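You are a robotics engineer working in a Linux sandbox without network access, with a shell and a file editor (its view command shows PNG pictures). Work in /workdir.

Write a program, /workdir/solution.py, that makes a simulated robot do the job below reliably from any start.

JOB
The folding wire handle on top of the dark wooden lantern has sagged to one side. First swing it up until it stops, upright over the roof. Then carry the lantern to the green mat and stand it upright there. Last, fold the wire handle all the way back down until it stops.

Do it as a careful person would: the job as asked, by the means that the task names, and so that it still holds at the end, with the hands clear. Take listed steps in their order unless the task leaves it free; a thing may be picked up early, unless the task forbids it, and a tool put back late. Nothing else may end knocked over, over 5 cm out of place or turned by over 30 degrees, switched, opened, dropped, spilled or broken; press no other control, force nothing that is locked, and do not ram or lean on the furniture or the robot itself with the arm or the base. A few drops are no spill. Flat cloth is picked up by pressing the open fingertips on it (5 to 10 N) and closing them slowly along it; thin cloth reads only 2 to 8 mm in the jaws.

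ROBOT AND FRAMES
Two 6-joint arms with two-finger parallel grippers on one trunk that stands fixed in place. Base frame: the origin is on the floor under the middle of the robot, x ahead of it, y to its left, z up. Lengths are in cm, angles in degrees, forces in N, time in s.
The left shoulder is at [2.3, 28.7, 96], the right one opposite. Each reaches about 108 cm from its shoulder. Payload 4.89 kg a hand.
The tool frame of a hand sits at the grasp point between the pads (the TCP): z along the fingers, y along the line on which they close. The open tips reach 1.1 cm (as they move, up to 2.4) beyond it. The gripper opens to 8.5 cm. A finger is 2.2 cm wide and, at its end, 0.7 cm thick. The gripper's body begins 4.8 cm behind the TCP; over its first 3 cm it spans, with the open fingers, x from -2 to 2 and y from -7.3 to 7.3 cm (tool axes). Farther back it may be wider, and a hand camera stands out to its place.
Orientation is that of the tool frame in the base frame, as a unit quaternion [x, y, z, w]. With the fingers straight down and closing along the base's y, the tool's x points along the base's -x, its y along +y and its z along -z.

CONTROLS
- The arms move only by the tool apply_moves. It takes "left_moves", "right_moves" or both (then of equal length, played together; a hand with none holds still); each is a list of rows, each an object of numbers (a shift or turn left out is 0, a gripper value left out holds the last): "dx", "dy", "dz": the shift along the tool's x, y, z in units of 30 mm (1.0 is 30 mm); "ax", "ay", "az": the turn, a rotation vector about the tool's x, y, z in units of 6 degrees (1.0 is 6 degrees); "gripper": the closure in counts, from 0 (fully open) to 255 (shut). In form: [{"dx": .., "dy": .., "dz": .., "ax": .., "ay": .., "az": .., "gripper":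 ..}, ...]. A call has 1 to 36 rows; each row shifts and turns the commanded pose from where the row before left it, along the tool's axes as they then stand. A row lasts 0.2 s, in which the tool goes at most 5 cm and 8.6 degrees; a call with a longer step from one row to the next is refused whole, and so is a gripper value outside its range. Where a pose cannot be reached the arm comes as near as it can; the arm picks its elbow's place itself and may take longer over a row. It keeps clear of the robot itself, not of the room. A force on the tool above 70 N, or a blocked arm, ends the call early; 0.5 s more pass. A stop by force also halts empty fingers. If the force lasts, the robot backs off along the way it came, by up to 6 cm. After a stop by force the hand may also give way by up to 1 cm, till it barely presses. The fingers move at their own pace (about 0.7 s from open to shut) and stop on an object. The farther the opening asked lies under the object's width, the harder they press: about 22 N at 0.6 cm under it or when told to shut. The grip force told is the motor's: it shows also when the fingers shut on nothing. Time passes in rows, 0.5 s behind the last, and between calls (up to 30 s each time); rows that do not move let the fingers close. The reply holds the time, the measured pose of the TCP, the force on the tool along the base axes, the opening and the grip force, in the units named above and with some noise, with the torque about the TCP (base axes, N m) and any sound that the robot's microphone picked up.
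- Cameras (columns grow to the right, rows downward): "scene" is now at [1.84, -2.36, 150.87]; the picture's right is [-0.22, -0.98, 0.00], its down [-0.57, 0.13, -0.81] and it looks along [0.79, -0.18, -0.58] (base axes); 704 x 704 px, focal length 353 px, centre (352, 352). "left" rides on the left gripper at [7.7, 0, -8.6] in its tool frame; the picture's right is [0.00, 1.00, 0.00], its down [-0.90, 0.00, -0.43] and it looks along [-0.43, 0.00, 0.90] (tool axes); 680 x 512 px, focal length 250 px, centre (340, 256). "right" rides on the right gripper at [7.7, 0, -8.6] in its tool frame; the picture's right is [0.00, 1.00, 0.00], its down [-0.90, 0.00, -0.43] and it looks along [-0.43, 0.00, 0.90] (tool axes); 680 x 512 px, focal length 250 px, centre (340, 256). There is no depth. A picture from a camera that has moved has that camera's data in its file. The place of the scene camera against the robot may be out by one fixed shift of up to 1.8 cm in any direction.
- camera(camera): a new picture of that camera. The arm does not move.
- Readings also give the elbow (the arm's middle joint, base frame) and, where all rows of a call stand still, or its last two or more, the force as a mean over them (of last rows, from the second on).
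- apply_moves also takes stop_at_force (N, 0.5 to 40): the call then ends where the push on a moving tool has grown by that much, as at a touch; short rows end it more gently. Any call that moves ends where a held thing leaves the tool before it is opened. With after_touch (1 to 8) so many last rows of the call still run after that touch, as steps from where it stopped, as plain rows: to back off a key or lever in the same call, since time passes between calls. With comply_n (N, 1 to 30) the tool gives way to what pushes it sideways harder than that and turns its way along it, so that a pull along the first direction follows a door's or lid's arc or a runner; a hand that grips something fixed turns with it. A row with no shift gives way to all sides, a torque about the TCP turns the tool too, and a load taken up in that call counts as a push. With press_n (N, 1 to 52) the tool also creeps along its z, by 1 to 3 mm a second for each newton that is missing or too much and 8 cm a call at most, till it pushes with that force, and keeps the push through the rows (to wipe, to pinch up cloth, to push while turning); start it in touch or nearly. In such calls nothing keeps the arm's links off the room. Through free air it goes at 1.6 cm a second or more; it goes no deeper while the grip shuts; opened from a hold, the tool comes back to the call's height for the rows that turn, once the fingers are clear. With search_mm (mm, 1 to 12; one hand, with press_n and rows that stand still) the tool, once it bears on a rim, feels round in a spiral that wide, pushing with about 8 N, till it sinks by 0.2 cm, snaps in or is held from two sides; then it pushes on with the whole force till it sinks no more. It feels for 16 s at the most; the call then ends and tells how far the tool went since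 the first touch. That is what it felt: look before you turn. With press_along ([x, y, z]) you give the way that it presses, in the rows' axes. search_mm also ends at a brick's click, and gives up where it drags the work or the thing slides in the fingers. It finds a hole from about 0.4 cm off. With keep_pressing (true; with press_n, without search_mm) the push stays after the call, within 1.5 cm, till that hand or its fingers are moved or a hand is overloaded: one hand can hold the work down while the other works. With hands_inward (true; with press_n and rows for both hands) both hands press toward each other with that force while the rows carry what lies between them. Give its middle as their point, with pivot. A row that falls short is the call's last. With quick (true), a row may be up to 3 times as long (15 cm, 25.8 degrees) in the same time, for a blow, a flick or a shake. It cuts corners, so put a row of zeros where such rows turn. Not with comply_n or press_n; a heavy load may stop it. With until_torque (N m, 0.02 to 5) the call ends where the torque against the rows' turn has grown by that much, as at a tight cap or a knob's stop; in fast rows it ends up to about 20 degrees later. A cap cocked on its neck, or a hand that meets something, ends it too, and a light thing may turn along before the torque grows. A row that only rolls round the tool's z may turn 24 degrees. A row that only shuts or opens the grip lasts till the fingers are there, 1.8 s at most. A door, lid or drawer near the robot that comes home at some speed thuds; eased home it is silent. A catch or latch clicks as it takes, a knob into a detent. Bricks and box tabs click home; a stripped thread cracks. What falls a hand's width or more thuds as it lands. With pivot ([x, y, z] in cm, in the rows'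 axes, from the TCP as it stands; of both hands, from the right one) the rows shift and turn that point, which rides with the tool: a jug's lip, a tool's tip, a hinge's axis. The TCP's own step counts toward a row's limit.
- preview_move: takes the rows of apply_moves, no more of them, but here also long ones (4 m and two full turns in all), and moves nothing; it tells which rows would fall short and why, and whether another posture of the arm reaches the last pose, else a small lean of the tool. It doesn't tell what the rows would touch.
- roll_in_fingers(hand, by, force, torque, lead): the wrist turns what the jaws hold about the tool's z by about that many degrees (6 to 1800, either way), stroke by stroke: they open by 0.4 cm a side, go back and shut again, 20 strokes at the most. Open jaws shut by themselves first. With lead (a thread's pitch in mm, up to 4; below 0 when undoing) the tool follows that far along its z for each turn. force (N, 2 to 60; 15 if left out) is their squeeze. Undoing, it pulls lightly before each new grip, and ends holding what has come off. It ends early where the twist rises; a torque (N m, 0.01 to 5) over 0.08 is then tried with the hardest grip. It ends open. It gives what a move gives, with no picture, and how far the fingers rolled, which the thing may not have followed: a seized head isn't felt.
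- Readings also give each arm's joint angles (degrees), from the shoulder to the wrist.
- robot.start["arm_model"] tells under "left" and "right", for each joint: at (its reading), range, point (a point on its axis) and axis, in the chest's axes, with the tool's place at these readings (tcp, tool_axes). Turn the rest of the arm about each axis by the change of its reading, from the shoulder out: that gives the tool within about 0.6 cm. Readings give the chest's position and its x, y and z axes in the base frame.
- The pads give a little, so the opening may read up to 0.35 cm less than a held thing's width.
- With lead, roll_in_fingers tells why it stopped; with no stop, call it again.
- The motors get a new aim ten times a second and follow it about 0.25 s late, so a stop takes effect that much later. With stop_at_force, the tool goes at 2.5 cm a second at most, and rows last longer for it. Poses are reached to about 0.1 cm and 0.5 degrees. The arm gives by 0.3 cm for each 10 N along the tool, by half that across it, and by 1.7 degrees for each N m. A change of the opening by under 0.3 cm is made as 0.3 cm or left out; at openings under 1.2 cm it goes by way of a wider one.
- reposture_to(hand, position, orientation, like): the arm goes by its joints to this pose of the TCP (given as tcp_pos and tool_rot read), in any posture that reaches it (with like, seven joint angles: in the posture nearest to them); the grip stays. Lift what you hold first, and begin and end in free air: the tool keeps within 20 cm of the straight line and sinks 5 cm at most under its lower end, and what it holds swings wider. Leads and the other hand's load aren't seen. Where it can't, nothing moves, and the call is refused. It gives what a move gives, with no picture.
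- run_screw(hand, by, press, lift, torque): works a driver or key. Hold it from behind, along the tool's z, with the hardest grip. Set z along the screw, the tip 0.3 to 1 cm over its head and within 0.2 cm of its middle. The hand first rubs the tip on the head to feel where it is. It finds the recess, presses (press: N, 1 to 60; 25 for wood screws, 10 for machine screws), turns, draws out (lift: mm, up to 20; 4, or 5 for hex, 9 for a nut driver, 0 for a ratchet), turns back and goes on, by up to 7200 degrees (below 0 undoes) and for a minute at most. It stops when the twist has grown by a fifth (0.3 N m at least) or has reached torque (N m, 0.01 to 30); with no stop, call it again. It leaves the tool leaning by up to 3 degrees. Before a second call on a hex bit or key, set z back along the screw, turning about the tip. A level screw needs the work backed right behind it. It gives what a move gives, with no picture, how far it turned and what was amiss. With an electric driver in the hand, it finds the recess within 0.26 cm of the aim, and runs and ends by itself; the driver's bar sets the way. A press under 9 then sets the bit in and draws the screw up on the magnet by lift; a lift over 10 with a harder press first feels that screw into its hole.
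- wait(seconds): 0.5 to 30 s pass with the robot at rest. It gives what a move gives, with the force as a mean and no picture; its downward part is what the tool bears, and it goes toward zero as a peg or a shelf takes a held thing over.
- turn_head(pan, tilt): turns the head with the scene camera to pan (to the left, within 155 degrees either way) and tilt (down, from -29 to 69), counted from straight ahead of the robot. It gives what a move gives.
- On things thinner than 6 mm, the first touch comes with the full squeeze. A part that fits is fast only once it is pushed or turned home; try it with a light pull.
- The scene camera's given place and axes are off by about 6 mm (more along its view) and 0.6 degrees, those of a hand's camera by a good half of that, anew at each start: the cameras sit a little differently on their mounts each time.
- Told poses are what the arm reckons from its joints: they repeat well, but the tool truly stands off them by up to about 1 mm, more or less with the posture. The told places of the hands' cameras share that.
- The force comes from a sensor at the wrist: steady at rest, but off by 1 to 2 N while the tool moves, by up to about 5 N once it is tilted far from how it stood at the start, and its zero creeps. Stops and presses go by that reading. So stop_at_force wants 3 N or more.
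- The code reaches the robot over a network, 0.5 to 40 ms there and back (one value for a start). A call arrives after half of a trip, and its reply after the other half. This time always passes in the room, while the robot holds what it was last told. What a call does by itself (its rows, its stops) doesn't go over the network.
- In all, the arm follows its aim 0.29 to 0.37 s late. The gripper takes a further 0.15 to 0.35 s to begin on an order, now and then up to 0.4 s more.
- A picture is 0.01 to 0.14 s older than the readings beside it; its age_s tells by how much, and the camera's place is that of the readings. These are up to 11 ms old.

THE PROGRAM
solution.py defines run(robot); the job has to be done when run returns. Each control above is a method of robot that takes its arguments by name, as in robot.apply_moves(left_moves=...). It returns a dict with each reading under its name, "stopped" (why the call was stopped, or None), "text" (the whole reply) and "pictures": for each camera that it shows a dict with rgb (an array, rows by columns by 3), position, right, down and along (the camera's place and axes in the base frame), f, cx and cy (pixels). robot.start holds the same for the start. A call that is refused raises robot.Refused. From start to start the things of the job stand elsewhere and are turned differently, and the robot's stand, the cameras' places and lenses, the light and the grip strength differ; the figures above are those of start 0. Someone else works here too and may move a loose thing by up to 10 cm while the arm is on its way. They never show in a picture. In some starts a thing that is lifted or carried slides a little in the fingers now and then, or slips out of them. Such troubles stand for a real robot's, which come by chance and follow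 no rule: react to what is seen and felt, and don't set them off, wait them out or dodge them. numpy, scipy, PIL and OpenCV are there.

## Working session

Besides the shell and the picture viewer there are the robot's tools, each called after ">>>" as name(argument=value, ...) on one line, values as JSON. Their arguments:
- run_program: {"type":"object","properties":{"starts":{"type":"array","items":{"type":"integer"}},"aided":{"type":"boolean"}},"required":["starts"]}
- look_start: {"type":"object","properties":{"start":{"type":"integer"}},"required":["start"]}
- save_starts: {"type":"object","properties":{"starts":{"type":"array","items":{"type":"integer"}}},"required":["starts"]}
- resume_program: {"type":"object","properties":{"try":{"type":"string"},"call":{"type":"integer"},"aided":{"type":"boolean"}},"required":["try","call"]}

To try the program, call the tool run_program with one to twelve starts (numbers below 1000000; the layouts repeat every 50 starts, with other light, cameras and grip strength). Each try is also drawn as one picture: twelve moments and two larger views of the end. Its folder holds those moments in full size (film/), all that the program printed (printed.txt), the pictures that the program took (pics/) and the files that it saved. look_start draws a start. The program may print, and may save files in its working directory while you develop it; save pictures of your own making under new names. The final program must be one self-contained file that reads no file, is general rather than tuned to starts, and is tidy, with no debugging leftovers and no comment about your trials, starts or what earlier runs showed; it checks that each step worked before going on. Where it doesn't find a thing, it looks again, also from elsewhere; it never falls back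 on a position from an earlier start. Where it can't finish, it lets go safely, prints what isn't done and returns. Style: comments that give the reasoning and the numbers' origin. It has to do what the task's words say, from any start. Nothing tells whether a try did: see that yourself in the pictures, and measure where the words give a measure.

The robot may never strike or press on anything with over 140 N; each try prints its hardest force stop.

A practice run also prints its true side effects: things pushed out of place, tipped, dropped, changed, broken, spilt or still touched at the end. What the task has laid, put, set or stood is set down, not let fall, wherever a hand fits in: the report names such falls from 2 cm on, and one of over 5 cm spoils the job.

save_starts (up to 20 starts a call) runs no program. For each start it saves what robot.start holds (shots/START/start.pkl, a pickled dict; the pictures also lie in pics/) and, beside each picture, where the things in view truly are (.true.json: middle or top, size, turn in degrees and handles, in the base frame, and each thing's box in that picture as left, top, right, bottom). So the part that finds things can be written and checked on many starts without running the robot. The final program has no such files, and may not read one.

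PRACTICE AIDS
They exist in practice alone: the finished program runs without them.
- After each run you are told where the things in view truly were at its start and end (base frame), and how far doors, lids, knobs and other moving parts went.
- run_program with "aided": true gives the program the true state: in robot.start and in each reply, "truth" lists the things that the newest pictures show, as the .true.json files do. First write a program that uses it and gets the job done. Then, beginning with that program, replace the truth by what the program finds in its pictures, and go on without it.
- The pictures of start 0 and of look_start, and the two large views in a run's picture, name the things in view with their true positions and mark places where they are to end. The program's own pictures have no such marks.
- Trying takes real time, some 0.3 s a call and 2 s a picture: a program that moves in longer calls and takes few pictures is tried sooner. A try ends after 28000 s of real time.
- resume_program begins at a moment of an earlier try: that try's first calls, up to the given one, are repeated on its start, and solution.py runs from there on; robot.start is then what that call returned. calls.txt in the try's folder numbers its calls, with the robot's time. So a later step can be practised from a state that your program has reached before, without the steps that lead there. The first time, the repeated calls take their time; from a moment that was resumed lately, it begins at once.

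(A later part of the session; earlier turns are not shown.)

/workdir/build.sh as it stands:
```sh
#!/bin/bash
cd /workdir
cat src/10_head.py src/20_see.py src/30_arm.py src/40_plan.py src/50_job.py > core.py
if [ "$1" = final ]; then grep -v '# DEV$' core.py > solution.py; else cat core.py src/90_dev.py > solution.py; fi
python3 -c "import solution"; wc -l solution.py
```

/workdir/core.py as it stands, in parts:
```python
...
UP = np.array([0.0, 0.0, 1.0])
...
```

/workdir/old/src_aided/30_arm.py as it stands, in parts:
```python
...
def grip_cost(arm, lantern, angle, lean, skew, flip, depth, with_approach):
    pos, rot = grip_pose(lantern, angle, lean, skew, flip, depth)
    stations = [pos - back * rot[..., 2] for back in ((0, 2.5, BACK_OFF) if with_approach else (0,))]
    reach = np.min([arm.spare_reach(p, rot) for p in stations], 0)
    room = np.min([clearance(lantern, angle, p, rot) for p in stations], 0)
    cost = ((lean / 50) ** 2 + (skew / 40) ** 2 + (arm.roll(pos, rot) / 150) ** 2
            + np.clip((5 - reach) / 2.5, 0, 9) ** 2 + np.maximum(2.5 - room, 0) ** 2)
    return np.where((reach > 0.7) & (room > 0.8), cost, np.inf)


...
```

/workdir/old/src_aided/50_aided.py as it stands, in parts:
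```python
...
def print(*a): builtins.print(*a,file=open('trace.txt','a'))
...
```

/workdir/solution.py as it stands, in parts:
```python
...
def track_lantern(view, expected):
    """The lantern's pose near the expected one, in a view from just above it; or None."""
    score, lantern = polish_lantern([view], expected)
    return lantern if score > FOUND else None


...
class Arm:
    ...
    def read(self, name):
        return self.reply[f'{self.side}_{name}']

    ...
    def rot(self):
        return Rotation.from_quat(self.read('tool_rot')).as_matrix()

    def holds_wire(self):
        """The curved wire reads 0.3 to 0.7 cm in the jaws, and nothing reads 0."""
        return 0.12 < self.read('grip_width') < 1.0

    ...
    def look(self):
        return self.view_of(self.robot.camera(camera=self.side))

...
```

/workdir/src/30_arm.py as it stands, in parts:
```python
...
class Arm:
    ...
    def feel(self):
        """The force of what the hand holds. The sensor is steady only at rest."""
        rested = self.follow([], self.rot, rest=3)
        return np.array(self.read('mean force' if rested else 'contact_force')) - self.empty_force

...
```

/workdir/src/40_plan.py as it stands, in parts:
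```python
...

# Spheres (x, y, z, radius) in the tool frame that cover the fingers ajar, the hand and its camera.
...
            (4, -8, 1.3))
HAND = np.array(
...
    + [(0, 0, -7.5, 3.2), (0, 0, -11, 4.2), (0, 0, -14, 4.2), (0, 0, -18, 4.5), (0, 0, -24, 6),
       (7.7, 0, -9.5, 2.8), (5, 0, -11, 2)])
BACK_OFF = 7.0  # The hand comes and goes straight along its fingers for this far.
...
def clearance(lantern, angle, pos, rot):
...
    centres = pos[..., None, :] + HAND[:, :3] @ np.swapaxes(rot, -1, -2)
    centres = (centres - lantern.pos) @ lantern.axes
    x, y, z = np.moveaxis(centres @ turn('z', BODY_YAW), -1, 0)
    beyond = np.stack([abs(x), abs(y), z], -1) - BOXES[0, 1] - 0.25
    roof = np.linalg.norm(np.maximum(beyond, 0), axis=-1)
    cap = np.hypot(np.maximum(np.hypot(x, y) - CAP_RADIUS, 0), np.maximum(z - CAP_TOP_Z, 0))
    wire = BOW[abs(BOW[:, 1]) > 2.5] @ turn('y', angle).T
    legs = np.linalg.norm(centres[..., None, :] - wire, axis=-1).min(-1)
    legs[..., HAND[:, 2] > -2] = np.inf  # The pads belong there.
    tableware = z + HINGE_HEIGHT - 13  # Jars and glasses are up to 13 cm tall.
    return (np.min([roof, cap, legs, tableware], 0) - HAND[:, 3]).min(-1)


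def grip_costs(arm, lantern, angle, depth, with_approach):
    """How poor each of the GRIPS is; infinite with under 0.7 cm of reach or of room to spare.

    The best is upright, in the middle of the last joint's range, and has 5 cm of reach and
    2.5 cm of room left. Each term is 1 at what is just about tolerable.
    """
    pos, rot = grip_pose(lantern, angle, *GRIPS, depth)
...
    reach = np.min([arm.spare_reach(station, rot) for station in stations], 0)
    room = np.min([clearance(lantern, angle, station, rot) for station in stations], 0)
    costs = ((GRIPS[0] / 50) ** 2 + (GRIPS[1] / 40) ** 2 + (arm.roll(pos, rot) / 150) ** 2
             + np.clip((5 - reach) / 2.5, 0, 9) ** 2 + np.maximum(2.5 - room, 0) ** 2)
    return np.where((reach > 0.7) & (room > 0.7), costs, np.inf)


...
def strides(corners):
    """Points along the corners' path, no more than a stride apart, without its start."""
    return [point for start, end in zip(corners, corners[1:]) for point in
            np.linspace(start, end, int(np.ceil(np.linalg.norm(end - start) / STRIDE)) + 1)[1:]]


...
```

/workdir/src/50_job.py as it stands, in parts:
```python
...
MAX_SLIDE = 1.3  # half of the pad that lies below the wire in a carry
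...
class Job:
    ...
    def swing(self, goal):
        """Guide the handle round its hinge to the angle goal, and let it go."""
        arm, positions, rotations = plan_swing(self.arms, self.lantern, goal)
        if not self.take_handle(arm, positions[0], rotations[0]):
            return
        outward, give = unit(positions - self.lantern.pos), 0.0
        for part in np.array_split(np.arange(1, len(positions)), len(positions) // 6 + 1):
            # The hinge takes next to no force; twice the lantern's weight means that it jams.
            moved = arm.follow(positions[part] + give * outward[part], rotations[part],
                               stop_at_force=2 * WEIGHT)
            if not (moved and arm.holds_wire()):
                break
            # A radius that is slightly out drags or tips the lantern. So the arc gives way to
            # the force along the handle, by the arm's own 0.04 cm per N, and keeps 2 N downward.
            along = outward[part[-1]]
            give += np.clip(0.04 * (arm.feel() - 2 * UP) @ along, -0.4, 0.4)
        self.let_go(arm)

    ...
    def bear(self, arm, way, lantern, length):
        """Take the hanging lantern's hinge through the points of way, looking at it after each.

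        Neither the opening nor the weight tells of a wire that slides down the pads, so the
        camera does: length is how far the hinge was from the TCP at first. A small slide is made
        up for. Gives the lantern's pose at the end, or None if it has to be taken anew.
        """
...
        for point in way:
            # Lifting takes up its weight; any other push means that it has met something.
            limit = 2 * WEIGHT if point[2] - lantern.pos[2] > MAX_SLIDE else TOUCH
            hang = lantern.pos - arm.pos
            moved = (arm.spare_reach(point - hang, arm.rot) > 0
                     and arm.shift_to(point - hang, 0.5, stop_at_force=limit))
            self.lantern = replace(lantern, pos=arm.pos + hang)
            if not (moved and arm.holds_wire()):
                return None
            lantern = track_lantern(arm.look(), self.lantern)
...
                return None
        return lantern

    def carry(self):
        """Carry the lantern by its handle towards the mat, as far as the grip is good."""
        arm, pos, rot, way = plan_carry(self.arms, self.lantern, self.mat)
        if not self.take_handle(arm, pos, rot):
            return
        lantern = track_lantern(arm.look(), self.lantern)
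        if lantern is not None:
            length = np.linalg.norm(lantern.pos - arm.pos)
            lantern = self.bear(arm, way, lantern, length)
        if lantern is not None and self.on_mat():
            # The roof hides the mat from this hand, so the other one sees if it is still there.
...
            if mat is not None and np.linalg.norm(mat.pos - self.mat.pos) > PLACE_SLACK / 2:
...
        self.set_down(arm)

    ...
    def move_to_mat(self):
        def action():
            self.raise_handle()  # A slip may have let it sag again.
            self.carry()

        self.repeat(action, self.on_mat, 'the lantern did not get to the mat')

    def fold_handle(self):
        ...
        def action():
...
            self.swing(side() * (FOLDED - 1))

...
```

```bash
cd /workdir && export OMP_NUM_THREADS=1 OPENBLAS_NUM_THREADS=1 && python3 - <<'E'
def sub(p,*pairs):
    s=open(p).read()
    for a,b in pairs:
        assert s.count(a)==1,(p,a)
        s=s.replace(a,b)
    open(p,'w').write(s)
sub('src/40_plan.py',
('''# Spheres (x, y, z, radius) in the tool frame that cover the fingers ajar, the hand and its camera.
HAND = np.array(
    [(x, side * y, z, radius) for side in (-1, 1) for x in (-0.7, 0.7) for y, z, radius in
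     ((1.85, 1.9, 0.55), (2.4, -1, 0.9), (4, -2.7, 0.9), (5, -4.9, 0.9), (5.9, -7, 0.9), (4, -8, 1.3))]
''','''# Spheres (x, y, z, radius) in the tool frame that cover the fingers ajar, the hand and its camera.
KNUCKLES = ((1.85, 1.9, 0.55), (2.4, -1, 0.9), (4, -2.7, 0.9), (5, -4.9, 0.9), (5.9, -7, 0.9),
            (4, -8, 1.3))
HAND = np.array(
    [(x, side * y, z, radius) for side in (-1, 1) for x in (-0.7, 0.7) for y, z, radius in KNUCKLES]
'''),
('''    """The hand's least distance from the roof, the cap, the handle's legs and the table's things."""
''','''    """The hand's least distance from the roof, the cap, the handle's legs and the tableware."""
'''),
('''    stations = [pos - back * rot[..., 2] for back in ((0, 2.5, BACK_OFF) if with_approach else (0,))]
''','''    backs = (0, 2.5, BACK_OFF) if with_approach else (0,)
    stations = [pos - back * rot[..., 2] for back in backs]
'''))
sub('src/50_job.py',
('''            lantern = track_lantern(arm.look(), self.lantern) if moved and arm.holds_wire() else None
            if lantern is None or np.linalg.norm(lantern.pos - arm.pos) - length > MAX_SLIDE * -arm.rot[2, 2]:
                return None
''','''            if not (moved and arm.holds_wire()):
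                return None
            lantern = track_lantern(arm.look(), self.lantern)
            if lantern is None or np.linalg.norm(lantern.pos - arm.pos) > longest:
                return None
'''),
('''        for point in way:
            # Lifting''','''        longest = length + MAX_SLIDE * abs(arm.rot[2, 2])  # Leaning pads leave less room below.
        for point in way:
            # Lifting'''),
('''                self.bear(arm, strides([way[-1], way[-1] + mat.pos - self.mat.pos]), lantern, length)
''','''                onward = strides([way[-1], way[-1] + mat.pos - self.mat.pos])
                self.bear(arm, onward, lantern, length)
'''),
('''            # The handle sinks the last degree by itself; pressed on its stop it would tip the lantern.
''','''            # The handle sinks the last degree by itself; pressing on would tip the lantern.
'''),
('''            self.move_to_mat()  # It may have been pushed off again.
''','''            self.move_to_mat()  # Someone may have pushed it off again.
'''))
E
./build.sh final; awk 'length>100{print FILENAME":"FNR": "$0}' solution.py; grep -n -i 'DEV\|truth\|\.info\|open(\|start [0-9]\|trial' solution.py; python3 -m pyflakes solution.py 2>&1 | head; sed -n '600,830p' solution.py
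```

```text
825 solution.py
python3.13: No module named pyflakes

# Pairs of close views (bearing, slope, distance). Two sides give depth and never both see the
# bow edge on; all keep the hand some 10 cm above an upright handle.
VIEW_PAIRS = (((25, 45, 36), (-25, 60, 33)), ((-40, 42, 40), (10, 70, 36)))
ANGLE_SLACK = 4.0  # twice what the views may be out on the handle's angle
PLACE_SLACK = 3.0  # off the mat's middle; the foot has 4.5 cm to its nearer edges
MAX_SLIDE = 1.3  # half of the pad that lies below the wire in a carry
TOUCH = 4.0  # twice the sensor's error on the move
ATTEMPTS = 8


class Job:
    """The job's steps, and what was last seen of the lantern and the mat."""

    def __init__(self, robot):
        self.robot = robot
        self.arms = [Arm(robot, 'left'), Arm(robot, 'right')]
        self.table_z = TABLE_Z
        self.lantern = self.mat = self.sagged_towards = None

    def other(self, arm):
        return self.arms[1 - self.arms.index(arm)]

    def places(self, last, places_in, height):
        """Where to look for a thing: where it last was, then where the turning head sees it."""
        if last is not None:
            yield np.r_[last.pos[:2], height]
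        for pan in (0, 25, -25):
            for arm in self.arms:
                arm.park()
            self.robot.turn_head(pan=pan, tilt=38)  # onto the table, an arm's length ahead
            picture = self.robot.camera(camera='scene')['pictures']['scene']
            yield from places_in(View(picture), height)

    def find(self, name, places, fit):
        """Look closely at one place after another. Gives the thing's pose and the views."""
        for near in places:
            target = np.r_[near[:2], self.table_z + HINGE_HEIGHT]
            arm = self.arms[np.argmin([np.linalg.norm(arm.shoulder - target) for arm in self.arms])]
            self.other(arm).park()
            for pair in VIEW_PAIRS:
                poses = [plan_view(arm, target, *view) for view in pair]
                views = [arm.look() for pose in poses if pose and arm.travel(*pose, OPEN)]
                found = fit(views, near) if len(views) == len(pair) else None
                if found is not None:
                    return found, views
        raise GiveUp(f'the {name} is not to be seen')

    def observe(self):
        """Find the lantern and the mat anew: either may have been moved."""
        height = self.table_z + HINGE_HEIGHT + MAT_SIZE[2] / 2  # near enough on or off the mat
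        places = self.places(self.lantern, lantern_places, height)
        self.lantern, views = self.find('standing lantern', places, fit_lantern)
        if self.mat is None:
            self.table_z = self.lantern.pos[2] - HINGE_HEIGHT
            self.sagged_towards = np.copysign(1, self.lantern.angle) * self.lantern.axes[:, 0]
        mat_z = self.table_z + MAT_SIZE[2]

        def fit(views, _near=None):
            return fit_mat(views, mat_z, self.lantern)

        places = self.places(self.mat, mat_places, mat_z)
        self.mat = fit(views) or self.find('green mat', places, fit)[0]

    def on_mat(self):
        return np.linalg.norm((self.lantern.pos - self.mat.pos)[:2]) < PLACE_SLACK

    def overhead(self, arm, pos, rot):
        """A place over pos, drawn in till the arm reaches it, from which the hand may travel."""
        pos = np.r_[pos[:2], max(pos[2], self.lantern.pos[2] + HANDLE_LENGTH + BACK_OFF)]
        places = pos + np.arange(25)[:, None] * unit((arm.shoulder - pos) * (1, 1, 0))
        return places[np.argmax([arm.spare_reach(place, rot) > 1 for place in places])]

    def take_handle(self, arm, pos, rot):
        """Pinch the wire at this tool pose, if the lantern is still there. Tells if it holds."""
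        self.other(arm).park()
        before = pos - BACK_OFF * rot[:, 2]
        if not (arm.travel(self.overhead(arm, before, rot), rot, AJAR) and arm.travel(before, rot)):
            return False
        seen = track_lantern(arm.look(), self.lantern)
        # The fingers have 1.3 cm of room on either side of the wire.
        if (seen is None or np.linalg.norm(seen.pos - self.lantern.pos) > 1
                or abs(seen.yaw - self.lantern.yaw) > ANGLE_SLACK):
            arm.travel(self.overhead(arm, before, rot), rot)
            return False
        if arm.shift_to(pos, 1, stop_at_force=TOUCH):
            arm.empty_force += arm.feel()  # The sensor's zero depends on how the hand is turned.
            arm.set_grip(SHUT)
        if not arm.holds_wire():
            self.let_go(arm)
        return arm.holds_wire()

    def let_go(self, arm):
        arm.set_grip(AJAR)
        arm.shift_to(arm.pos - BACK_OFF * arm.rot[:, 2], 1)
        arm.travel(self.overhead(arm, arm.pos, arm.rot), arm.rot)

    def swing(self, goal):
        """Guide the handle round its hinge to the angle goal, and let it go."""
        arm, positions, rotations = plan_swing(self.arms, self.lantern, goal)
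        if not self.take_handle(arm, positions[0], rotations[0]):
            return
        outward, give = unit(positions - self.lantern.pos), 0.0
        for part in np.array_split(np.arange(1, len(positions)), len(positions) // 6 + 1):
            # The hinge takes next to no force; twice the lantern's weight means that it jams.
            moved = arm.follow(positions[part] + give * outward[part], rotations[part],
                               stop_at_force=2 * WEIGHT)
            if not (moved and arm.holds_wire()):
                break
            # A radius that is slightly out drags or tips the lantern. So the arc gives way to
            # the force along the handle, by the arm's own 0.04 cm per N, and keeps 2 N downward.
            along = outward[part[-1]]
            give += np.clip(0.04 * (arm.feel() - 2 * UP) @ along, -0.4, 0.4)
        self.let_go(arm)

    def set_down(self, arm):
        """Lower the lantern until it stands by itself, and let it go."""
        def hangs():
            return arm.holds_wire() and -arm.feel()[2] > WEIGHT / 3

        lowest = arm.pos - 3 * LIFT * UP
        if hangs():
            arm.shift_to(lowest, 0.2, stop_at_force=TOUCH)
        # After the touch the arm's spring still bears some weight: 0.2 cm for all of it.
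        while arm.pos[2] > lowest[2] and hangs():
            if not arm.shift_to(arm.pos - 0.15 * UP, 0.2):
                break
        self.let_go(arm)

    def bear(self, arm, way, lantern, length):
        """Take the hanging lantern's hinge through the points of way, looking at it after each.

        Neither the opening nor the weight tells of a wire that slides down the pads, so the
        camera does: length is how far the hinge was from the TCP at first. A small slide is made
        up for. Gives the lantern's pose at the end, or None if it has to be taken anew.
        """
        longest = length + MAX_SLIDE * abs(arm.rot[2, 2])  # Leaning pads leave less room below.
        for point in way:
            # Lifting takes up its weight; any other push means that it has met something.
            limit = 2 * WEIGHT if point[2] - lantern.pos[2] > MAX_SLIDE else TOUCH
            hang = lantern.pos - arm.pos
            moved = (arm.spare_reach(point - hang, arm.rot) > 0
                     and arm.shift_to(point - hang, 0.5, stop_at_force=limit))
            self.lantern = replace(lantern, pos=arm.pos + hang)
            if not (moved and arm.holds_wire()):
                return None
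            lantern = track_lantern(arm.look(), self.lantern)
            if lantern is None or np.linalg.norm(lantern.pos - arm.pos) > longest:
                return None
        return lantern

    def carry(self):
        """Carry the lantern by its handle towards the mat, as far as the grip is good."""
        arm, pos, rot, way = plan_carry(self.arms, self.lantern, self.mat)
        if not self.take_handle(arm, pos, rot):
            return
        lantern = track_lantern(arm.look(), self.lantern)
        if lantern is not None:
            length = np.linalg.norm(lantern.pos - arm.pos)
            lantern = self.bear(arm, way, lantern, length)
        if lantern is not None and self.on_mat():
            # The roof hides the mat from this hand, so the other one sees if it is still there.
            mat = fit_mat([self.other(arm).look()], self.mat.pos[2], lantern)
            if mat is not None and np.linalg.norm(mat.pos - self.mat.pos) > PLACE_SLACK / 2:
                onward = strides([way[-1], way[-1] + mat.pos - self.mat.pos])
                self.bear(arm, onward, lantern, length)
        self.set_down(arm)

    def repeat(self, action, is_done, trouble):
        """Act and look again until the views show that it has worked."""
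        for _ in range(ATTEMPTS):
            if is_done():
                return
            action()
            self.observe()
        if not is_done():
            raise GiveUp(trouble)

    def raise_handle(self):
        # Only the hinge's friction stops the handle at the top, so the hand ends the swing there.
        self.repeat(lambda: self.swing(0), lambda: abs(self.lantern.angle) <= ANGLE_SLACK,
                    'the handle does not stay upright')

    def move_to_mat(self):
        def action():
            self.raise_handle()  # A slip may have let it sag again.
            self.carry()

        self.repeat(action, self.on_mat, 'the lantern did not get to the mat')

    def fold_handle(self):
        def side():
            return np.copysign(1, self.sagged_towards @ self.lantern.axes[:, 0])

        def action():
            self.move_to_mat()  # Someone may have pushed it off again.
            # The handle sinks the last degree by itself; pressing on would tip the lantern.
            self.swing(side() * (FOLDED - 1))

        self.repeat(action,
                    lambda: self.on_mat() and side() * self.lantern.angle >= FOLDED - ANGLE_SLACK,
                    'the handle does not go all the way down')

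    def clear_hands(self):
        for arm in self.arms:
            if arm.holds_wire():
                self.set_down(arm)
            arm.park()


def run(robot):
    job = Job(robot)
    steps = [(job.observe, 'find the lantern and the mat'),
             (job.raise_handle, 'swing the handle up'),
             (job.move_to_mat, 'stand the lantern on the mat'),
             (job.fold_handle, 'fold the handle down')]
    try:
        while steps:
            steps[0][0]()
            del steps[0]
    except (GiveUp, robot.Refused) as trouble:
        print(f'Stopped: {trouble}. Not done: {"; ".join(name for _, name in steps)}.')
    try:
        job.clear_hands()
    except robot.Refused as trouble:
        print(f'The hands could not be drawn back: {trouble}.')
```

```bash
cd /workdir && ./build.sh && grep -c INJECT solution.py
```

```text
874 solution.py
0
```

>>> run_program(starts=[62,103,67,68,104,106], aided=true)

```text
start 62: the program ran to its end; ended at 235 s after 135 calls; force stops 0; side effects: none; picture: runs/011_start62/film.png
truly, at the start (base frame, cm): lantern handle middle [91.9, 17.7, 93.4], turned to 88.0 degrees (shut 0.0, open 88.0); wooden lantern middle [97.5, 21.8, 85.6], turned -152.0 degrees; table mat top [84.3, -36.1, 75.6], turned -81.0 degrees
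truly, at the end (base frame, cm): lantern handle middle [79.2, -41.5, 94.0], turned to 88.0 degrees (shut 0.0, open 88.0); wooden lantern middle [84.6, -37.0, 86.2], turned -148.0 degrees; table mat top [84.3, -36.1, 75.6], turned -81.0 degrees
truly, parts that move: lantern handle turns from 0 (shut) to 88 (open) degrees: 88 at the start, 0.1 to 88 on the way, 88 at the end; lantern door turns from 0 (shut) to 120 (open) degrees: 19 at the start, 19 to 19.2 on the way, 19.2 at the end; mousse jar lid turns from 0 (shut) to 215 (open) degrees: 196.1 at the start, 196.1 to 196.1 on the way, 196.1 at the end; lighter trigger slides from 0 (shut) to 9 (open) mm: -0 at the start, -0 to -0 on the way, -0 at the end; mousse jar clasp turns from 0 (shut) to 140 (open) degrees: 139.5 at the start, 139.5 to 139.5 on the way, 139.5 at the end; left table drawer slides from 0 (shut) to 320 (open) mm: 0 at the start, 0 to 0 on the way, 0 at the end; lantern hook turns from 0 (shut) to 175 (open) degrees: 160.1 at the start, 160.1 to 160.1 on the way, 160.1 at the end; right table drawer slides from 0 (shut) to 320 (open) mm: 0 at the start, 0 to 0 on the way, 0 at the end

start 103: the program ran to its end; ended at 199 s after 110 calls; force stops 0; side effects: none; picture: runs/011_start103/film.png
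truly, at the start (base frame, cm): lantern handle middle [83.0, 26.6, 93.4], turned to 88.0 degrees (shut 0.0, open 88.0); wooden lantern middle [76.1, 28.0, 85.6], turned -19.0 degrees; table mat top [74.2, -34.8, 75.6], turned 93.0 degrees; lantern hook middle [65.9, 26.7, 85.4], turned to 160.0 degrees (shut 0.0, open 175.0); lantern door middle [70.3, 30.1, 84.2], turned to 19.0 degrees (shut 0.0, open 120.0)
truly, at the end (base frame, cm): lantern handle middle [81.6, -35.4, 94.0], turned to 88.0 degrees (shut 0.0, open 88.0); wooden lantern middle [74.8, -33.8, 86.2], turned -21.0 degrees; table mat top [74.2, -34.8, 75.6], turned 93.0 degrees; lantern hook middle [64.5, -34.6, 86.0], turned to 160.1 degrees (shut 0.0, open 175.0); lantern door middle [69.0, -31.4, 84.8], turned to 19.1 degrees (shut 0.0, open 120.0)
truly, parts that move: lantern handle turns from 0 (shut) to 88 (open) degrees: 88 at the start, -7.7 to 88 on the way, 88 at the end; lantern hook turns from 0 (shut) to 175 (open) degrees: 160 at the start, 160 to 160.1 on the way, 160.1 at the end; lantern door turns from 0 (shut) to 120 (open) degrees: 19 at the start, 18.8 to 19.1 on the way, 19.1 at the end; mousse jar lid turns from 0 (shut) to 215 (open) degrees: 196.1 at the start, 196.1 to 196.1 on the way, 196.1 at the end; lighter trigger slides from 0 (shut) to 9 (open) mm: -0 at the start, -0 to -0 on the way, -0 at the end; right table drawer slides from 0 (shut) to 320 (open) mm: 0 at the start, 0 to 0 on the way, 0 at the end

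start 67: the program ran to its end; ended at 220 s after 119 calls; force stops 0; side effects: none; picture: runs/011_start67/film.png
truly, at the start (base frame, cm): lantern handle middle [90.3, 30.5, 93.4], turned to 88.0 degrees (shut 0.0, open 88.0); wooden lantern middle [85.0, 25.9, 85.6], turned 33.0 degrees; table mat top [80.2, -11.6, 75.6], turned 87.0 degrees
truly, at the end (base frame, cm): lantern handle middle [85.5, -6.6, 94.0], turned to 88.0 degrees (shut 0.0, open 88.0); wooden lantern middle [80.4, -11.3, 86.2], turned 34.0 degrees; table mat top [80.2, -11.6, 75.6], turned 87.0 degrees
truly, parts that move: lantern handle turns from 0 (shut) to 88 (open) degrees: 88 at the start, -6.2 to 88 on the way, 88 at the end; lantern door turns from 0 (shut) to 120 (open) degrees: 19 at the start, 19 to 19.1 on the way, 19.1 at the end; mousse jar lid turns from 0 (shut) to 215 (open) degrees: 196.1 at the start, 196.1 to 196.1 on the way, 196.1 at the end; lantern hook turns from 0 (shut) to 175 (open) degrees: 160 at the start, 160 to 160.1 on the way, 160.1 at the end; mousse jar clasp turns from 0 (shut) to 140 (open) degrees: 137.3 at the start, 137.3 to 137.3 on the way, 137.3 at the end; lighter trigger slides from 0 (shut) to 9 (open) mm: -0 at the start, -0 to -0 on the way, -0 at the end; left table drawer slides from 0 (shut) to 320 (open) mm: 0 at the start, 0 to 0 on the way, 0 at the end

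start 68: the program ran to its end; ended at 247 s after 124 calls; force stops 0; side effects: none; picture: runs/011_start68/film.png
truly, at the start (base frame, cm): lantern handle middle [88.8, 5.3, 93.4], turned to 88.0 degrees (shut 0.0, open 88.0); wooden lantern middle [84.8, 11.1, 85.6], turned -63.0 degrees; table mat top [83.0, -15.0, 75.6], turned -90.0 degrees
truly, at the end (base frame, cm): lantern handle middle [87.3, -21.0, 94.0], turned to 88.0 degrees (shut 0.0, open 88.0); wooden lantern middle [84.5, -14.6, 86.2], turned -75.0 degrees
truly, parts that move: lantern handle turns from 0 (shut) to 88 (open) degrees: 88 at the start, -5.6 to 88 on the way, 88 at the end; lantern hook turns from 0 (shut) to 175 (open) degrees: 160 at the start, 160 to 160.1 on the way, 160.1 at the end; lantern door turns from 0 (shut) to 120 (open) degrees: 19 at the start, 19 to 21 on the way, 21 at the end; lighter trigger slides from 0 (shut) to 9 (open) mm: -0 at the start, -0 to -0 on the way, -0 at the end; left table drawer slides from 0 (shut) to 320 (open) mm: 0 at the start, 0 to 0 on the way, 0 at the end; mousse jar lid turns from 0 (shut) to 215 (open) degrees: 196.1 at the start, 196.1 to 196.1 on the way, 196.1 at the end

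start 104: the program ran to its end; ended at 192 s after 106 calls; force stops 0; side effects: none; picture: runs/011_start104/film.png
truly, at the start (base frame, cm): lantern handle middle [93.9, 21.5, 93.4], turned to 88.0 degrees (shut 0.0, open 88.0); wooden lantern middle [91.8, 28.2, 85.6], turned -80.0 degrees; table mat top [83.0, -20.0, 75.6], turned -90.0 degrees
truly, at the end (base frame, cm): lantern handle middle [85.5, -26.6, 94.0], turned to 88.0 degrees (shut 0.0, open 88.0); wooden lantern middle [84.2, -19.7, 86.2], turned -88.0 degrees; table mat top [83.0, -20.0, 75.6], turned -90.0 degrees
truly, parts that move: lantern handle turns from 0 (shut) to 88 (open) degrees: 88 at the start, -6 to 88 on the way, 88 at the end; lantern door turns from 0 (shut) to 120 (open) degrees: 19 at the start, 18.4 to 19 on the way, 18.8 at the end; mousse jar lid turns from 0 (shut) to 215 (open) degrees: 196.1 at the start, 196.1 to 196.1 on the way, 196.1 at the end; lantern hook turns from 0 (shut) to 175 (open) degrees: 160 at the start, 160 to 160 on the way, 160 at the end; lighter trigger slides from 0 (shut) to 9 (open) mm: -0 at the start, -0 to -0 on the way, -0 at the end; mousse jar clasp turns from 0 (shut) to 140 (open) degrees: 139.5 at the start, 139.5 to 139.5 on the way, 139.5 at the end; left table drawer slides from 0 (shut) to 320 (open) mm: 0 at the start, 0 to 0 on the way, 0 at the end

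start 106: the program ran to its end; ended at 188 s after 102 calls; force stops 0; side effects: none; picture: runs/011_start106/film.png
truly, at the start (base frame, cm): lantern handle middle [83.2, 11.3, 93.4], turned to 88.0 degrees (shut 0.0, open 88.0); wooden lantern middle [86.9, 17.2, 85.6], turned -130.0 degrees; table mat top [83.0, -25.0, 75.6], turned -90.0 degrees
truly, at the end (base frame, cm): lantern handle middle [79.6, -31.3, 94.0], turned to 88.0 degrees (shut 0.0, open 88.0); wooden lantern middle [83.3, -25.4, 86.2], turned -130.0 degrees; table mat top [83.0, -25.0, 75.6], turned -90.0 degrees
truly, parts that move: lantern handle turns from 0 (shut) to 88 (open) degrees: 88 at the start, -2.4 to 88 on the way, 88 at the end; lantern door turns from 0 (shut) to 120 (open) degrees: 19 at the start, 19 to 19 on the way, 19 at the end; mousse jar lid turns from 0 (shut) to 215 (open) degrees: 196.1 at the start, 196.1 to 196.1 on the way, 196.1 at the end; lantern hook turns from 0 (shut) to 175 (open) degrees: 160 at the start, 160 to 160.1 on the way, 160.1 at the end; left table drawer slides from 0 (shut) to 320 (open) mm: 0 at the start, 0 to 0 on the way, 0 at the end; lighter trigger slides from 0 (shut) to 9 (open) mm: -0 at the start, -0 to -0 on the way, -0 at the end; right table drawer slides from 0 (shut) to 320 (open) mm: 0 at the start, 0 to 0 on the way, 0 at the end
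```

```bash
cd /workdir && python3 summ.py 011; cat runs/011_start68/trace.txt | sed 's/mat \[.*//' | cut -c1-170 | tail -62
```

```text
011_start62 hSC#C#S wire 0.66 body 0.57 track 0.59 mat 0.72 Fmax 7 0.1 2.2 1.9 88.0 
011_start67 hSSC#S wire 0.55 body 0.52 track 0.72 mat 0.65 Fmax 6 -5.4 -1.5 -1.4 88.0 
011_start68 hSC#!bSC#S wire 0.62 body 0.55 track 0.59 mat 0.76 Fmax 7 -2.1 4.9 -0.2 -4.7 88.0 
011_start103 hSC#S wire 0.56 body 0.59 track 0.47 mat 0.51 Fmax 7 -1.9 -6.4 88.0 
011_start104 hSC#S wire 0.53 body 0.57 track 0.56 mat 0.54 Fmax 6 -4.6 -6.0 88.0 
011_start106 hSC#S wire 0.66 body 0.58 track 0.65 mat 0.76 Fmax 6 -1.3 2.8 88.0 
36 take_handle (True, 0.64) | [84.7, 11.3, 93.2] yaw -55 a 88.0 tilt 1 
39 feel (array([ 0.36, -1.79,  0.82]), 0.59) | [85.1, 11.2, 93.1] yaw -56 a 68.7 tilt 0 
43 feel (array([1.23, 0.65, 0.12]), 0.56) | [85.0, 11.1, 93.1] yaw -56 a 50.1 tilt 0 
47 feel (array([1.83, 1.45, 0.11]), 0.53) | [85.0, 11.1, 93.2] yaw -56 a 31.7 tilt 0 
51 feel (array([ 1.26,  2.38, -3.26]), 0.48) | [84.8, 10.7, 93.2] yaw -55 a 12.5 tilt 0 
54 feel (array([ 2.58,  2.27, -0.31]), 0.45) | [84.7, 10.7, 93.2] yaw -55 a -2.0 tilt 0 
60 let_go  | [84.9, 10.7, 93.1] yaw -55 a -2.1 tilt 0 
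71 fit_lantern ('[84.95 10.9  93.45] yaw -54.3 a -2.0', array([0.82, 0.59, 0.56], dtype=float32)) | [84.9, 10.7, 93.1] yaw -55 a -2.1 tilt 0 
71 fit_mat ('[ 83.32 -14.27  75.95] yaw 90.3 a 0.0', 0.81) | [84.9, 10.7, 93.1] yaw -55 a -2.1 tilt 0 
71 plan_carry ('left', -35.0, 5.0, 180.0, 0.7350877736388693, array([ 83.32, -14.27,  95.95])) | [84.9, 10.7, 93.1] yaw -55 a -2.1 tilt 0 
81 track_lantern ('[84.85 10.9  93.05] yaw -54.0 a -2.0', 0.79, True) | [84.9, 10.7, 93.1] yaw -55 a -2.1 tilt 0 
86 feel (array([0.38, 0.18, 0.65]), 3.0) | [84.9, 10.7, 93.1] yaw -55 a -2.1 tilt 0 
88 take_handle (True, 0.48) | [84.9, 10.6, 93.1] yaw -55 a -2.1 tilt 0 
88 track_lantern ('[84.8 10.7 93.1] yaw -55.2 a -2.0', 0.75, True) | [84.9, 10.6, 93.1] yaw -55 a -2.1 tilt 0 
   STOP stopped in row 7 (left hand): the held thing left the tool; the commanded pose is now the measured o | [86.1, 10.6, 93.1] yaw -57 a 4.9 tilt 0 
91 bear (False, 0.0) | [86.1, 10.6, 93.1] yaw -57 a 4.9 tilt 0 
96 let_go  | [86.1, 10.6, 93.1] yaw -57 a 4.9 tilt 0 
102 fit_lantern ('[86.17 10.78 93.4 ] yaw -57.0 a 5.0', array([0.81, 0.55, 0.56], dtype=float32)) | [86.1, 10.6, 93.1] yaw -57 a 4.9 tilt 0 
102 fit_mat ('[ 83.33 -14.32  75.95] yaw 90.6 a 0.0', 0.77) | [86.1, 10.6, 93.1] yaw -57 a 4.9 tilt 0 
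102 plan_swing ('left', -15.0, -15.0, 5.0, 180.0, 0.2241820314191822) | [86.1, 10.6, 93.1] yaw -57 a 4.9 tilt 0 
110 track_lantern ('[86.07 10.78 93.2 ] yaw -57.0 a 5.0', 0.64, True) | [86.1, 10.6, 93.1] yaw -57 a 4.9 tilt 0 
115 feel (array([-0.04,  0.26, -0.24]), 3.05) | [86.1, 10.6, 93.1] yaw -57 a 4.9 tilt 0 
117 take_handle (True, 0.45) | [86.1, 10.6, 93.1] yaw -58 a 4.9 tilt 0 
120 feel (array([-0.85, -0.18, -0.16]), 0.39) | [86.1, 10.6, 93.1] yaw -58 a -0.1 tilt 0 
126 let_go  | [86.1, 10.6, 93.1] yaw -58 a -0.2 tilt 0 
131 fit_lantern ('[86.22 10.83 93.4 ] yaw -57.6 a 0.0', array([0.82, 0.6 , 0.59], dtype=float32)) | [86.1, 10.6, 93.1] yaw -58 a -0.2 tilt 0 
131 fit_mat ('[ 83.4  -14.18  75.95] yaw 90.0 a 0.0', 0.76) | [86.1, 10.6, 93.1] yaw -58 a -0.2 tilt 0 
131 plan_carry ('left', -35.0, 10.0, 180.0, 0.7351464988487177, array([ 83.4 , -14.18,  95.95])) | [86.1, 10.6, 93.1] yaw -58 a -0.2 tilt 0 
140 track_lantern ('[86.07 10.78 93.05] yaw -57.0 a 0.0', 0.77, True) | [86.1, 10.6, 93.1] yaw -58 a -0.2 tilt 0 
146 feel (array([-0.2 , -0.24,  0.78]), 3.0) | [86.1, 10.6, 93.1] yaw -58 a -0.2 tilt 0 
148 take_handle (True, 0.48) | [86.3, 10.4, 93.1] yaw -61 a -1.0 tilt 0 
148 track_lantern ('[86.22 10.43 93.15] yaw -60.3 a 0.0', 0.73, True) | [86.3, 10.4, 93.1] yaw -61 a -1.0 tilt 0 
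150 track_lantern ('[86.59 10.65 95.96] yaw -60.9 a 0.0', 0.59, True) | [86.6, 10.6, 96.0] yaw -62 a -1.3 tilt 1 
154 track_lantern ('[83.4   8.   95.91] yaw -60.9 a 0.0', 0.62, True) | [83.4, 7.9, 96.0] yaw -62 a -1.3 tilt 1 
156 track_lantern ('[83.42  4.3  96.  ] yaw -60.9 a 0.0', 0.65, True) | [83.4, 4.2, 96.0] yaw -62 a -1.3 tilt 2 
159 track_lantern ('[83.39  0.61 95.98] yaw -60.9 a 0.0', 0.68, True) | [83.4, 0.5, 96.0] yaw -62 a -1.4 tilt 1 
162 track_lantern ('[83.5  -3.04 95.92] yaw -60.9 a 0.0', 0.68, True) | [83.5, -3.1, 96.0] yaw -62 a -1.4 tilt 2 
165 track_lantern ('[83.34 -6.85 96.04] yaw -60.9 a 0.0', 0.66, True) | [83.4, -6.9, 96.0] yaw -62 a -1.4 tilt 2 
168 track_lantern ('[ 83.54 -10.46  95.88] yaw -60.9 a 0.0', 0.72, True) | [83.5, -10.5, 95.9] yaw -62 a -1.4 tilt 2 
170 track_lantern ('[ 83.3  -14.21  96.09] yaw -60.9 a 0.0', 0.71, True) | [83.3, -14.3, 96.0] yaw -62 a -1.5 tilt 2 
170 bear (True, 0.45) | [83.3, -14.3, 96.0] yaw -62 a -1.5 tilt 2 
170 fit_mat ('[ 83.16 -15.    75.95] yaw 89.7 a 0.0', 0.9) | [83.4, -14.3, 96.0] yaw -62 a -1.5 tilt 2 
172 feel (array([ 0.53,  0.23, -7.  ]), 0.45) | [83.4, -14.3, 96.0] yaw -62 a -1.5 tilt 2 
   STOP stopped in row 15 (left hand): the force on the tool changed by as much as was asked; the commanded  | [83.6, -14.6, 93.8] yaw -62 a -4.8 tilt 1 
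177 feel (array([ 0.66, -0.03, -5.73]), 0.45) | [83.6, -14.6, 93.8] yaw -62 a -4.6 tilt 1 
180 feel (array([ 1.62,  0.73, -1.22]), 0.45) | [83.6, -14.7, 93.8] yaw -62 a -5.0 tilt 1 
186 let_go  | [83.8, -14.6, 93.7] yaw -62 a -4.7 tilt 0 
197 fit_lantern ('[ 83.9  -14.46  93.65] yaw -61.8 a -5.0', array([0.74, 0.67, 0.79], dtype=float32)) | [83.8, -14.6, 93.7] yaw -62 a -4.7 tilt 0 
197 fit_mat ('[ 83.08 -14.82  75.95] yaw 89.7 a 0.0', 0.87) | [83.8, -14.6, 93.7] yaw -62 a -4.7 tilt 0 
197 plan_swing ('right', -25.0, 15.0, 10.0, 180.0, 0.37524333143167754) | [83.8, -14.6, 93.7] yaw -62 a -4.7 tilt 0 
204 track_lantern ('[ 83.75 -14.51  93.65] yaw -61.5 a -5.0', 0.78, True) | [83.8, -14.6, 93.7] yaw -62 a -4.7 tilt 0 
209 feel (array([2.14, 2.02, 0.38]), 2.97) | [83.8, -14.6, 93.7] yaw -62 a -4.7 tilt 0 
211 take_handle (True, 0.45) | [83.8, -14.6, 93.7] yaw -62 a -5.6 tilt 0 
215 feel (array([ 0.2 , -0.12,  0.01]), 0.48) | [84.0, -14.9, 93.7] yaw -64 a 11.7 tilt 0 
218 feel (array([-1.72, -3.16,  4.79]), 0.53) | [84.0, -14.9, 93.7] yaw -64 a 30.2 tilt 0 
222 feel (array([-1.47, -3.74,  2.77]), 0.56) | [84.0, -14.5, 93.8] yaw -64 a 52.0 tilt 1 
226 feel (array([-1.78, -3.52,  1.64]), 0.59) | [84.1, -14.6, 93.8] yaw -64 a 69.4 tilt 0 
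230 feel (array([-2.51, -1.61,  0.97]), 0.64) | [84.2, -14.7, 93.8] yaw -64 a 87.0 tilt 0 
236 let_go  | [84.1, -14.7, 93.7] yaw -64 a 88.0 tilt 0 
241 fit_lantern ('[ 84.2  -14.56  93.8 ] yaw -63.6 a 88.0', array([0.66, 0.68, 0.77], dtype=float32)) | [84.1, -14.7, 93.7] yaw -64 a 88.0 tilt 0 
241 fit_mat ('[ 83.01 -14.79  75.95] yaw 89.7 a 0.0', 0.84) | [84.1, -14.7, 93.7] yaw -64 a 88.0 tilt 0 
END 246.6
```

```bash
cd /workdir && for s in 67 104 103 106; do echo == $s; sed 's/mat \[.*//' runs/011_start$s/trace.txt | cut -c1-170 | sed -n '2p;4,14p'; done
```

```text
== 67
14 fit_lantern ('[85.   25.35 93.3 ] yaw 44.1 a 88.0', array([0.61, 0.58, 0.72], dtype=float32)) | [85.2, 25.6, 93.1] yaw 44 a 88.0 tilt 0 
14 plan_swing ('left', -5.0, -25.0, -10.0, 0.0, 0.5980811955869163) | [85.2, 25.6, 93.1] yaw 44 a 88.0 tilt 0 
22 track_lantern ('[85.1  25.6  93.35] yaw 44.1 a 88.0', 0.72, True) | [85.2, 25.6, 93.1] yaw 44 a 88.0 tilt 0 
27 feel (array([0.11, 0.28, 1.01]), 2.99) | [85.2, 25.6, 93.1] yaw 44 a 88.0 tilt 0 
29 take_handle (True, 0.64) | [85.1, 25.5, 93.1] yaw 44 a 88.0 tilt 0 
33 feel (array([-0.42,  0.13, -0.49]), 0.64) | [85.1, 25.3, 93.1] yaw 44 a 69.3 tilt 0 
36 feel (array([-0.96, -0.61, -0.98]), 0.59) | [85.2, 25.4, 93.1] yaw 44 a 50.6 tilt 0 
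40 feel (array([1.15, 1.3 , 2.88]), 0.55) | [85.2, 25.4, 93.1] yaw 45 a 31.6 tilt 0 
44 feel (array([-0.4 , -1.82, -1.32]), 0.48) | [85.1, 25.4, 93.2] yaw 45 a 14.0 tilt 0 
47 feel (array([-0.07,  0.01, -5.95]), 0.44) | [85.8, 26.1, 93.2] yaw 44 a -4.4 tilt 0 
52 let_go  | [85.9, 26.2, 93.1] yaw 44 a -5.4 tilt 0 
58 fit_lantern ('[85.75 25.9  93.25] yaw 44.4 a -5.0', array([0.73, 0.56, 0.71], dtype=float32)) | [85.9, 26.2, 93.1] yaw 44 a -5.4 tilt 0 
== 104
14 fit_lantern ('[91.6  28.15 93.3 ] yaw -69.3 a 88.0', array([0.53, 0.64, 0.67], dtype=float32)) | [91.4, 28.1, 93.1] yaw -69 a 88.0 tilt 0 
14 plan_swing ('left', -10.0, -30.0, 15.0, 180.0, 0.6946417472562187) | [91.4, 28.1, 93.1] yaw -69 a 88.0 tilt 0 
22 track_lantern ('[91.5  28.1  93.15] yaw -68.7 a 88.0', 0.62, True) | [91.4, 28.1, 93.1] yaw -69 a 88.0 tilt 0 
27 feel (array([ 0.63, -0.42,  0.81]), 2.99) | [91.4, 28.1, 93.1] yaw -69 a 88.0 tilt 0 
30 take_handle (True, 0.64) | [91.7, 28.0, 93.1] yaw -70 a 87.9 tilt 0 
34 feel (array([-1.29, -0.34, -0.9 ]), 0.64) | [91.8, 28.0, 93.1] yaw -71 a 68.5 tilt 0 
37 feel (array([ 0.31, -1.52,  0.1 ]), 0.59) | [91.8, 28.0, 93.1] yaw -71 a 50.3 tilt 0 
41 feel (array([ 0.44, -0.2 ,  0.6 ]), 0.55) | [91.8, 27.9, 93.2] yaw -71 a 31.3 tilt 0 
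44 feel (array([-0.07, -0.26, -3.14]), 0.53) | [91.9, 27.3, 93.2] yaw -71 a 10.1 tilt 0 
48 feel (array([ 0.7 , -0.73, -5.93]), 0.44) | [91.8, 27.2, 93.2] yaw -70 a -4.6 tilt 0 
54 let_go  | [91.8, 27.1, 93.1] yaw -70 a -4.6 tilt 0 
59 fit_lantern ('[92.05 27.2  93.25] yaw -70.5 a -4.0', array([0.55, 0.57, 0.67], dtype=float32)) | [91.8, 27.1, 93.1] yaw -70 a -4.6 tilt 0 
== 103
13 fit_lantern ('[76.05 27.65 93.05] yaw -7.5 a 88.0', array([0.65, 0.64, 0.61], dtype=float32)) | [76.0, 27.6, 93.1] yaw -8 a 88.0 tilt 0 
13 plan_swing ('left', -5.0, -25.0, 0.0, 180.0, 0.7417004837298806) | [76.0, 27.6, 93.1] yaw -8 a 88.0 tilt 0 
23 track_lantern ('[76.1  27.4  93.25] yaw -7.5 a 88.0', 0.72, True) | [76.0, 27.6, 93.1] yaw -8 a 88.0 tilt 0 
28 feel (array([ 0.36, -0.41, -0.24]), 3.0) | [76.0, 27.6, 93.1] yaw -8 a 88.0 tilt 0 
30 take_handle (True, 0.64) | [76.1, 27.6, 93.1] yaw -8 a 87.9 tilt 0 
34 feel (array([ 1.32, -1.79, -0.31]), 0.6) | [76.3, 27.7, 93.1] yaw -9 a 69.0 tilt 0 
38 feel (array([ 1.1 , -0.88,  0.8 ]), 0.6) | [76.3, 27.7, 93.1] yaw -9 a 50.3 tilt 0 
41 feel (array([ 0.33,  0.62, -1.12]), 0.52) | [76.4, 27.7, 93.1] yaw -9 a 31.4 tilt 0 
45 feel (array([ 0.  ,  2.23, -2.02]), 0.48) | [76.4, 27.6, 93.1] yaw -9 a 12.4 tilt 0 
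48 feel (array([1.41, 1.61, 0.65]), 0.44) | [76.4, 27.5, 93.2] yaw -9 a -2.0 tilt 0 
53 let_go  | [76.4, 27.6, 93.1] yaw -9 a -1.9 tilt 0 
59 fit_lantern ('[76.45 27.7  93.1 ] yaw -8.4 a -1.0', array([0.83, 0.64, 0.63], dtype=float32)) | [76.4, 27.6, 93.1] yaw -9 a -1.9 tilt 0 
== 106
14 fit_lantern ('[86.5  17.45 93.  ] yaw -118.5 a 88.0', array([0.67, 0.61, 0.67], dtype=float32)) | [86.6, 17.5, 93.1] yaw -119 a 88.0 tilt 0 
14 plan_swing ('left', 25.0, -15.0, 15.0, 180.0, 0.40750430839675017) | [86.6, 17.5, 93.1] yaw -119 a 88.0 tilt 0 
21 track_lantern ('[86.35 17.5  93.1 ] yaw -118.2 a 88.0', 0.65, True) | [86.6, 17.5, 93.1] yaw -119 a 88.0 tilt 0 
27 feel (array([-1.03,  0.42,  0.72]), 3.0) | [86.6, 17.5, 93.1] yaw -119 a 88.0 tilt 0 
29 take_handle (True, 0.6) | [86.5, 17.3, 93.2] yaw -119 a 88.0 tilt 1 
33 feel (array([-0.04, -2.51,  0.17]), 0.55) | [86.5, 17.3, 93.1] yaw -118 a 70.0 tilt 0 
37 feel (array([ 0.27, -1.35,  0.51]), 0.53) | [86.4, 17.3, 93.1] yaw -119 a 51.3 tilt 0 
41 feel (array([ 0.95,  0.09, -0.8 ]), 0.47) | [86.4, 17.2, 93.1] yaw -118 a 31.9 tilt 0 
44 feel (array([-0.65,  0.53, -0.14]), 0.45) | [86.4, 17.2, 93.2] yaw -118 a 13.6 tilt 0 
48 feel (array([-0.28,  0.34, -1.5 ]), 0.4) | [86.4, 17.2, 93.1] yaw -119 a -1.1 tilt 0 
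54 let_go  | [86.4, 17.2, 93.1] yaw -119 a -1.3 tilt 0 
59 fit_lantern ('[86.35 17.2  93.  ] yaw -117.9 a -3.0', array([0.78, 0.58, 0.67], dtype=float32)) | [86.4, 17.2, 93.1] yaw -119 a -1.3 tilt 0 
```

```bash
cd /workdir && python3 - <<'E'
def sub(p,*pairs):
    s=open(p).read()
    for a,b in pairs:
        assert s.count(a)==1,(p,a)
        s=s.replace(a,b)
    open(p,'w').write(s)
sub('src/50_job.py',
('''            # A radius that is slightly out drags or tips the lantern. So the arc gives way to
            # the force along the handle, by the arm's own 0.04 cm per N, and keeps 2 N downward.
            along = outward[part[-1]]
            give += np.clip(0.04 * (arm.feel() - 2 * UP) @ along, -0.4, 0.4)
''','''            # A radius that is slightly out drags or lifts the lantern. So the arc goes on from
            # where the hand is, and gives way to the force along the handle by the arm's own
            # 0.03 cm per N. It keeps 2 N downward, which holds the lantern on its foot.
            relief = 0.03 * (arm.feel() - 2 * UP)
            give = (arm.pos + relief - positions[part[-1]]) @ outward[part[-1]]
'''),
('len(positions) // 6 + 1','len(positions) // 4 + 1'),
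('''ANGLE_SLACK = 4.0  # twice what the views may be out on the handle's angle
''','''ANGLE_SLACK = 3.0  # The views may be out by 2 degrees on the handle's angle.
'''),
('''ATTEMPTS = 8
''','''ATTEMPTS = 8  # for each step: room for a change of hands and several slips
'''))
E
./build.sh; python3 -c "
import numpy as np
for n in (3,4,5,8,25,46): print([len(p) for p in np.array_split(np.arange(1,n),n//4+1)])"
```

```text
875 solution.py
[2]
[2, 1]
[2, 2]
[3, 2, 2]
[4, 4, 4, 3, 3, 3, 3]
[4, 4, 4, 4, 4, 4, 4, 4, 4, 3, 3, 3]
```

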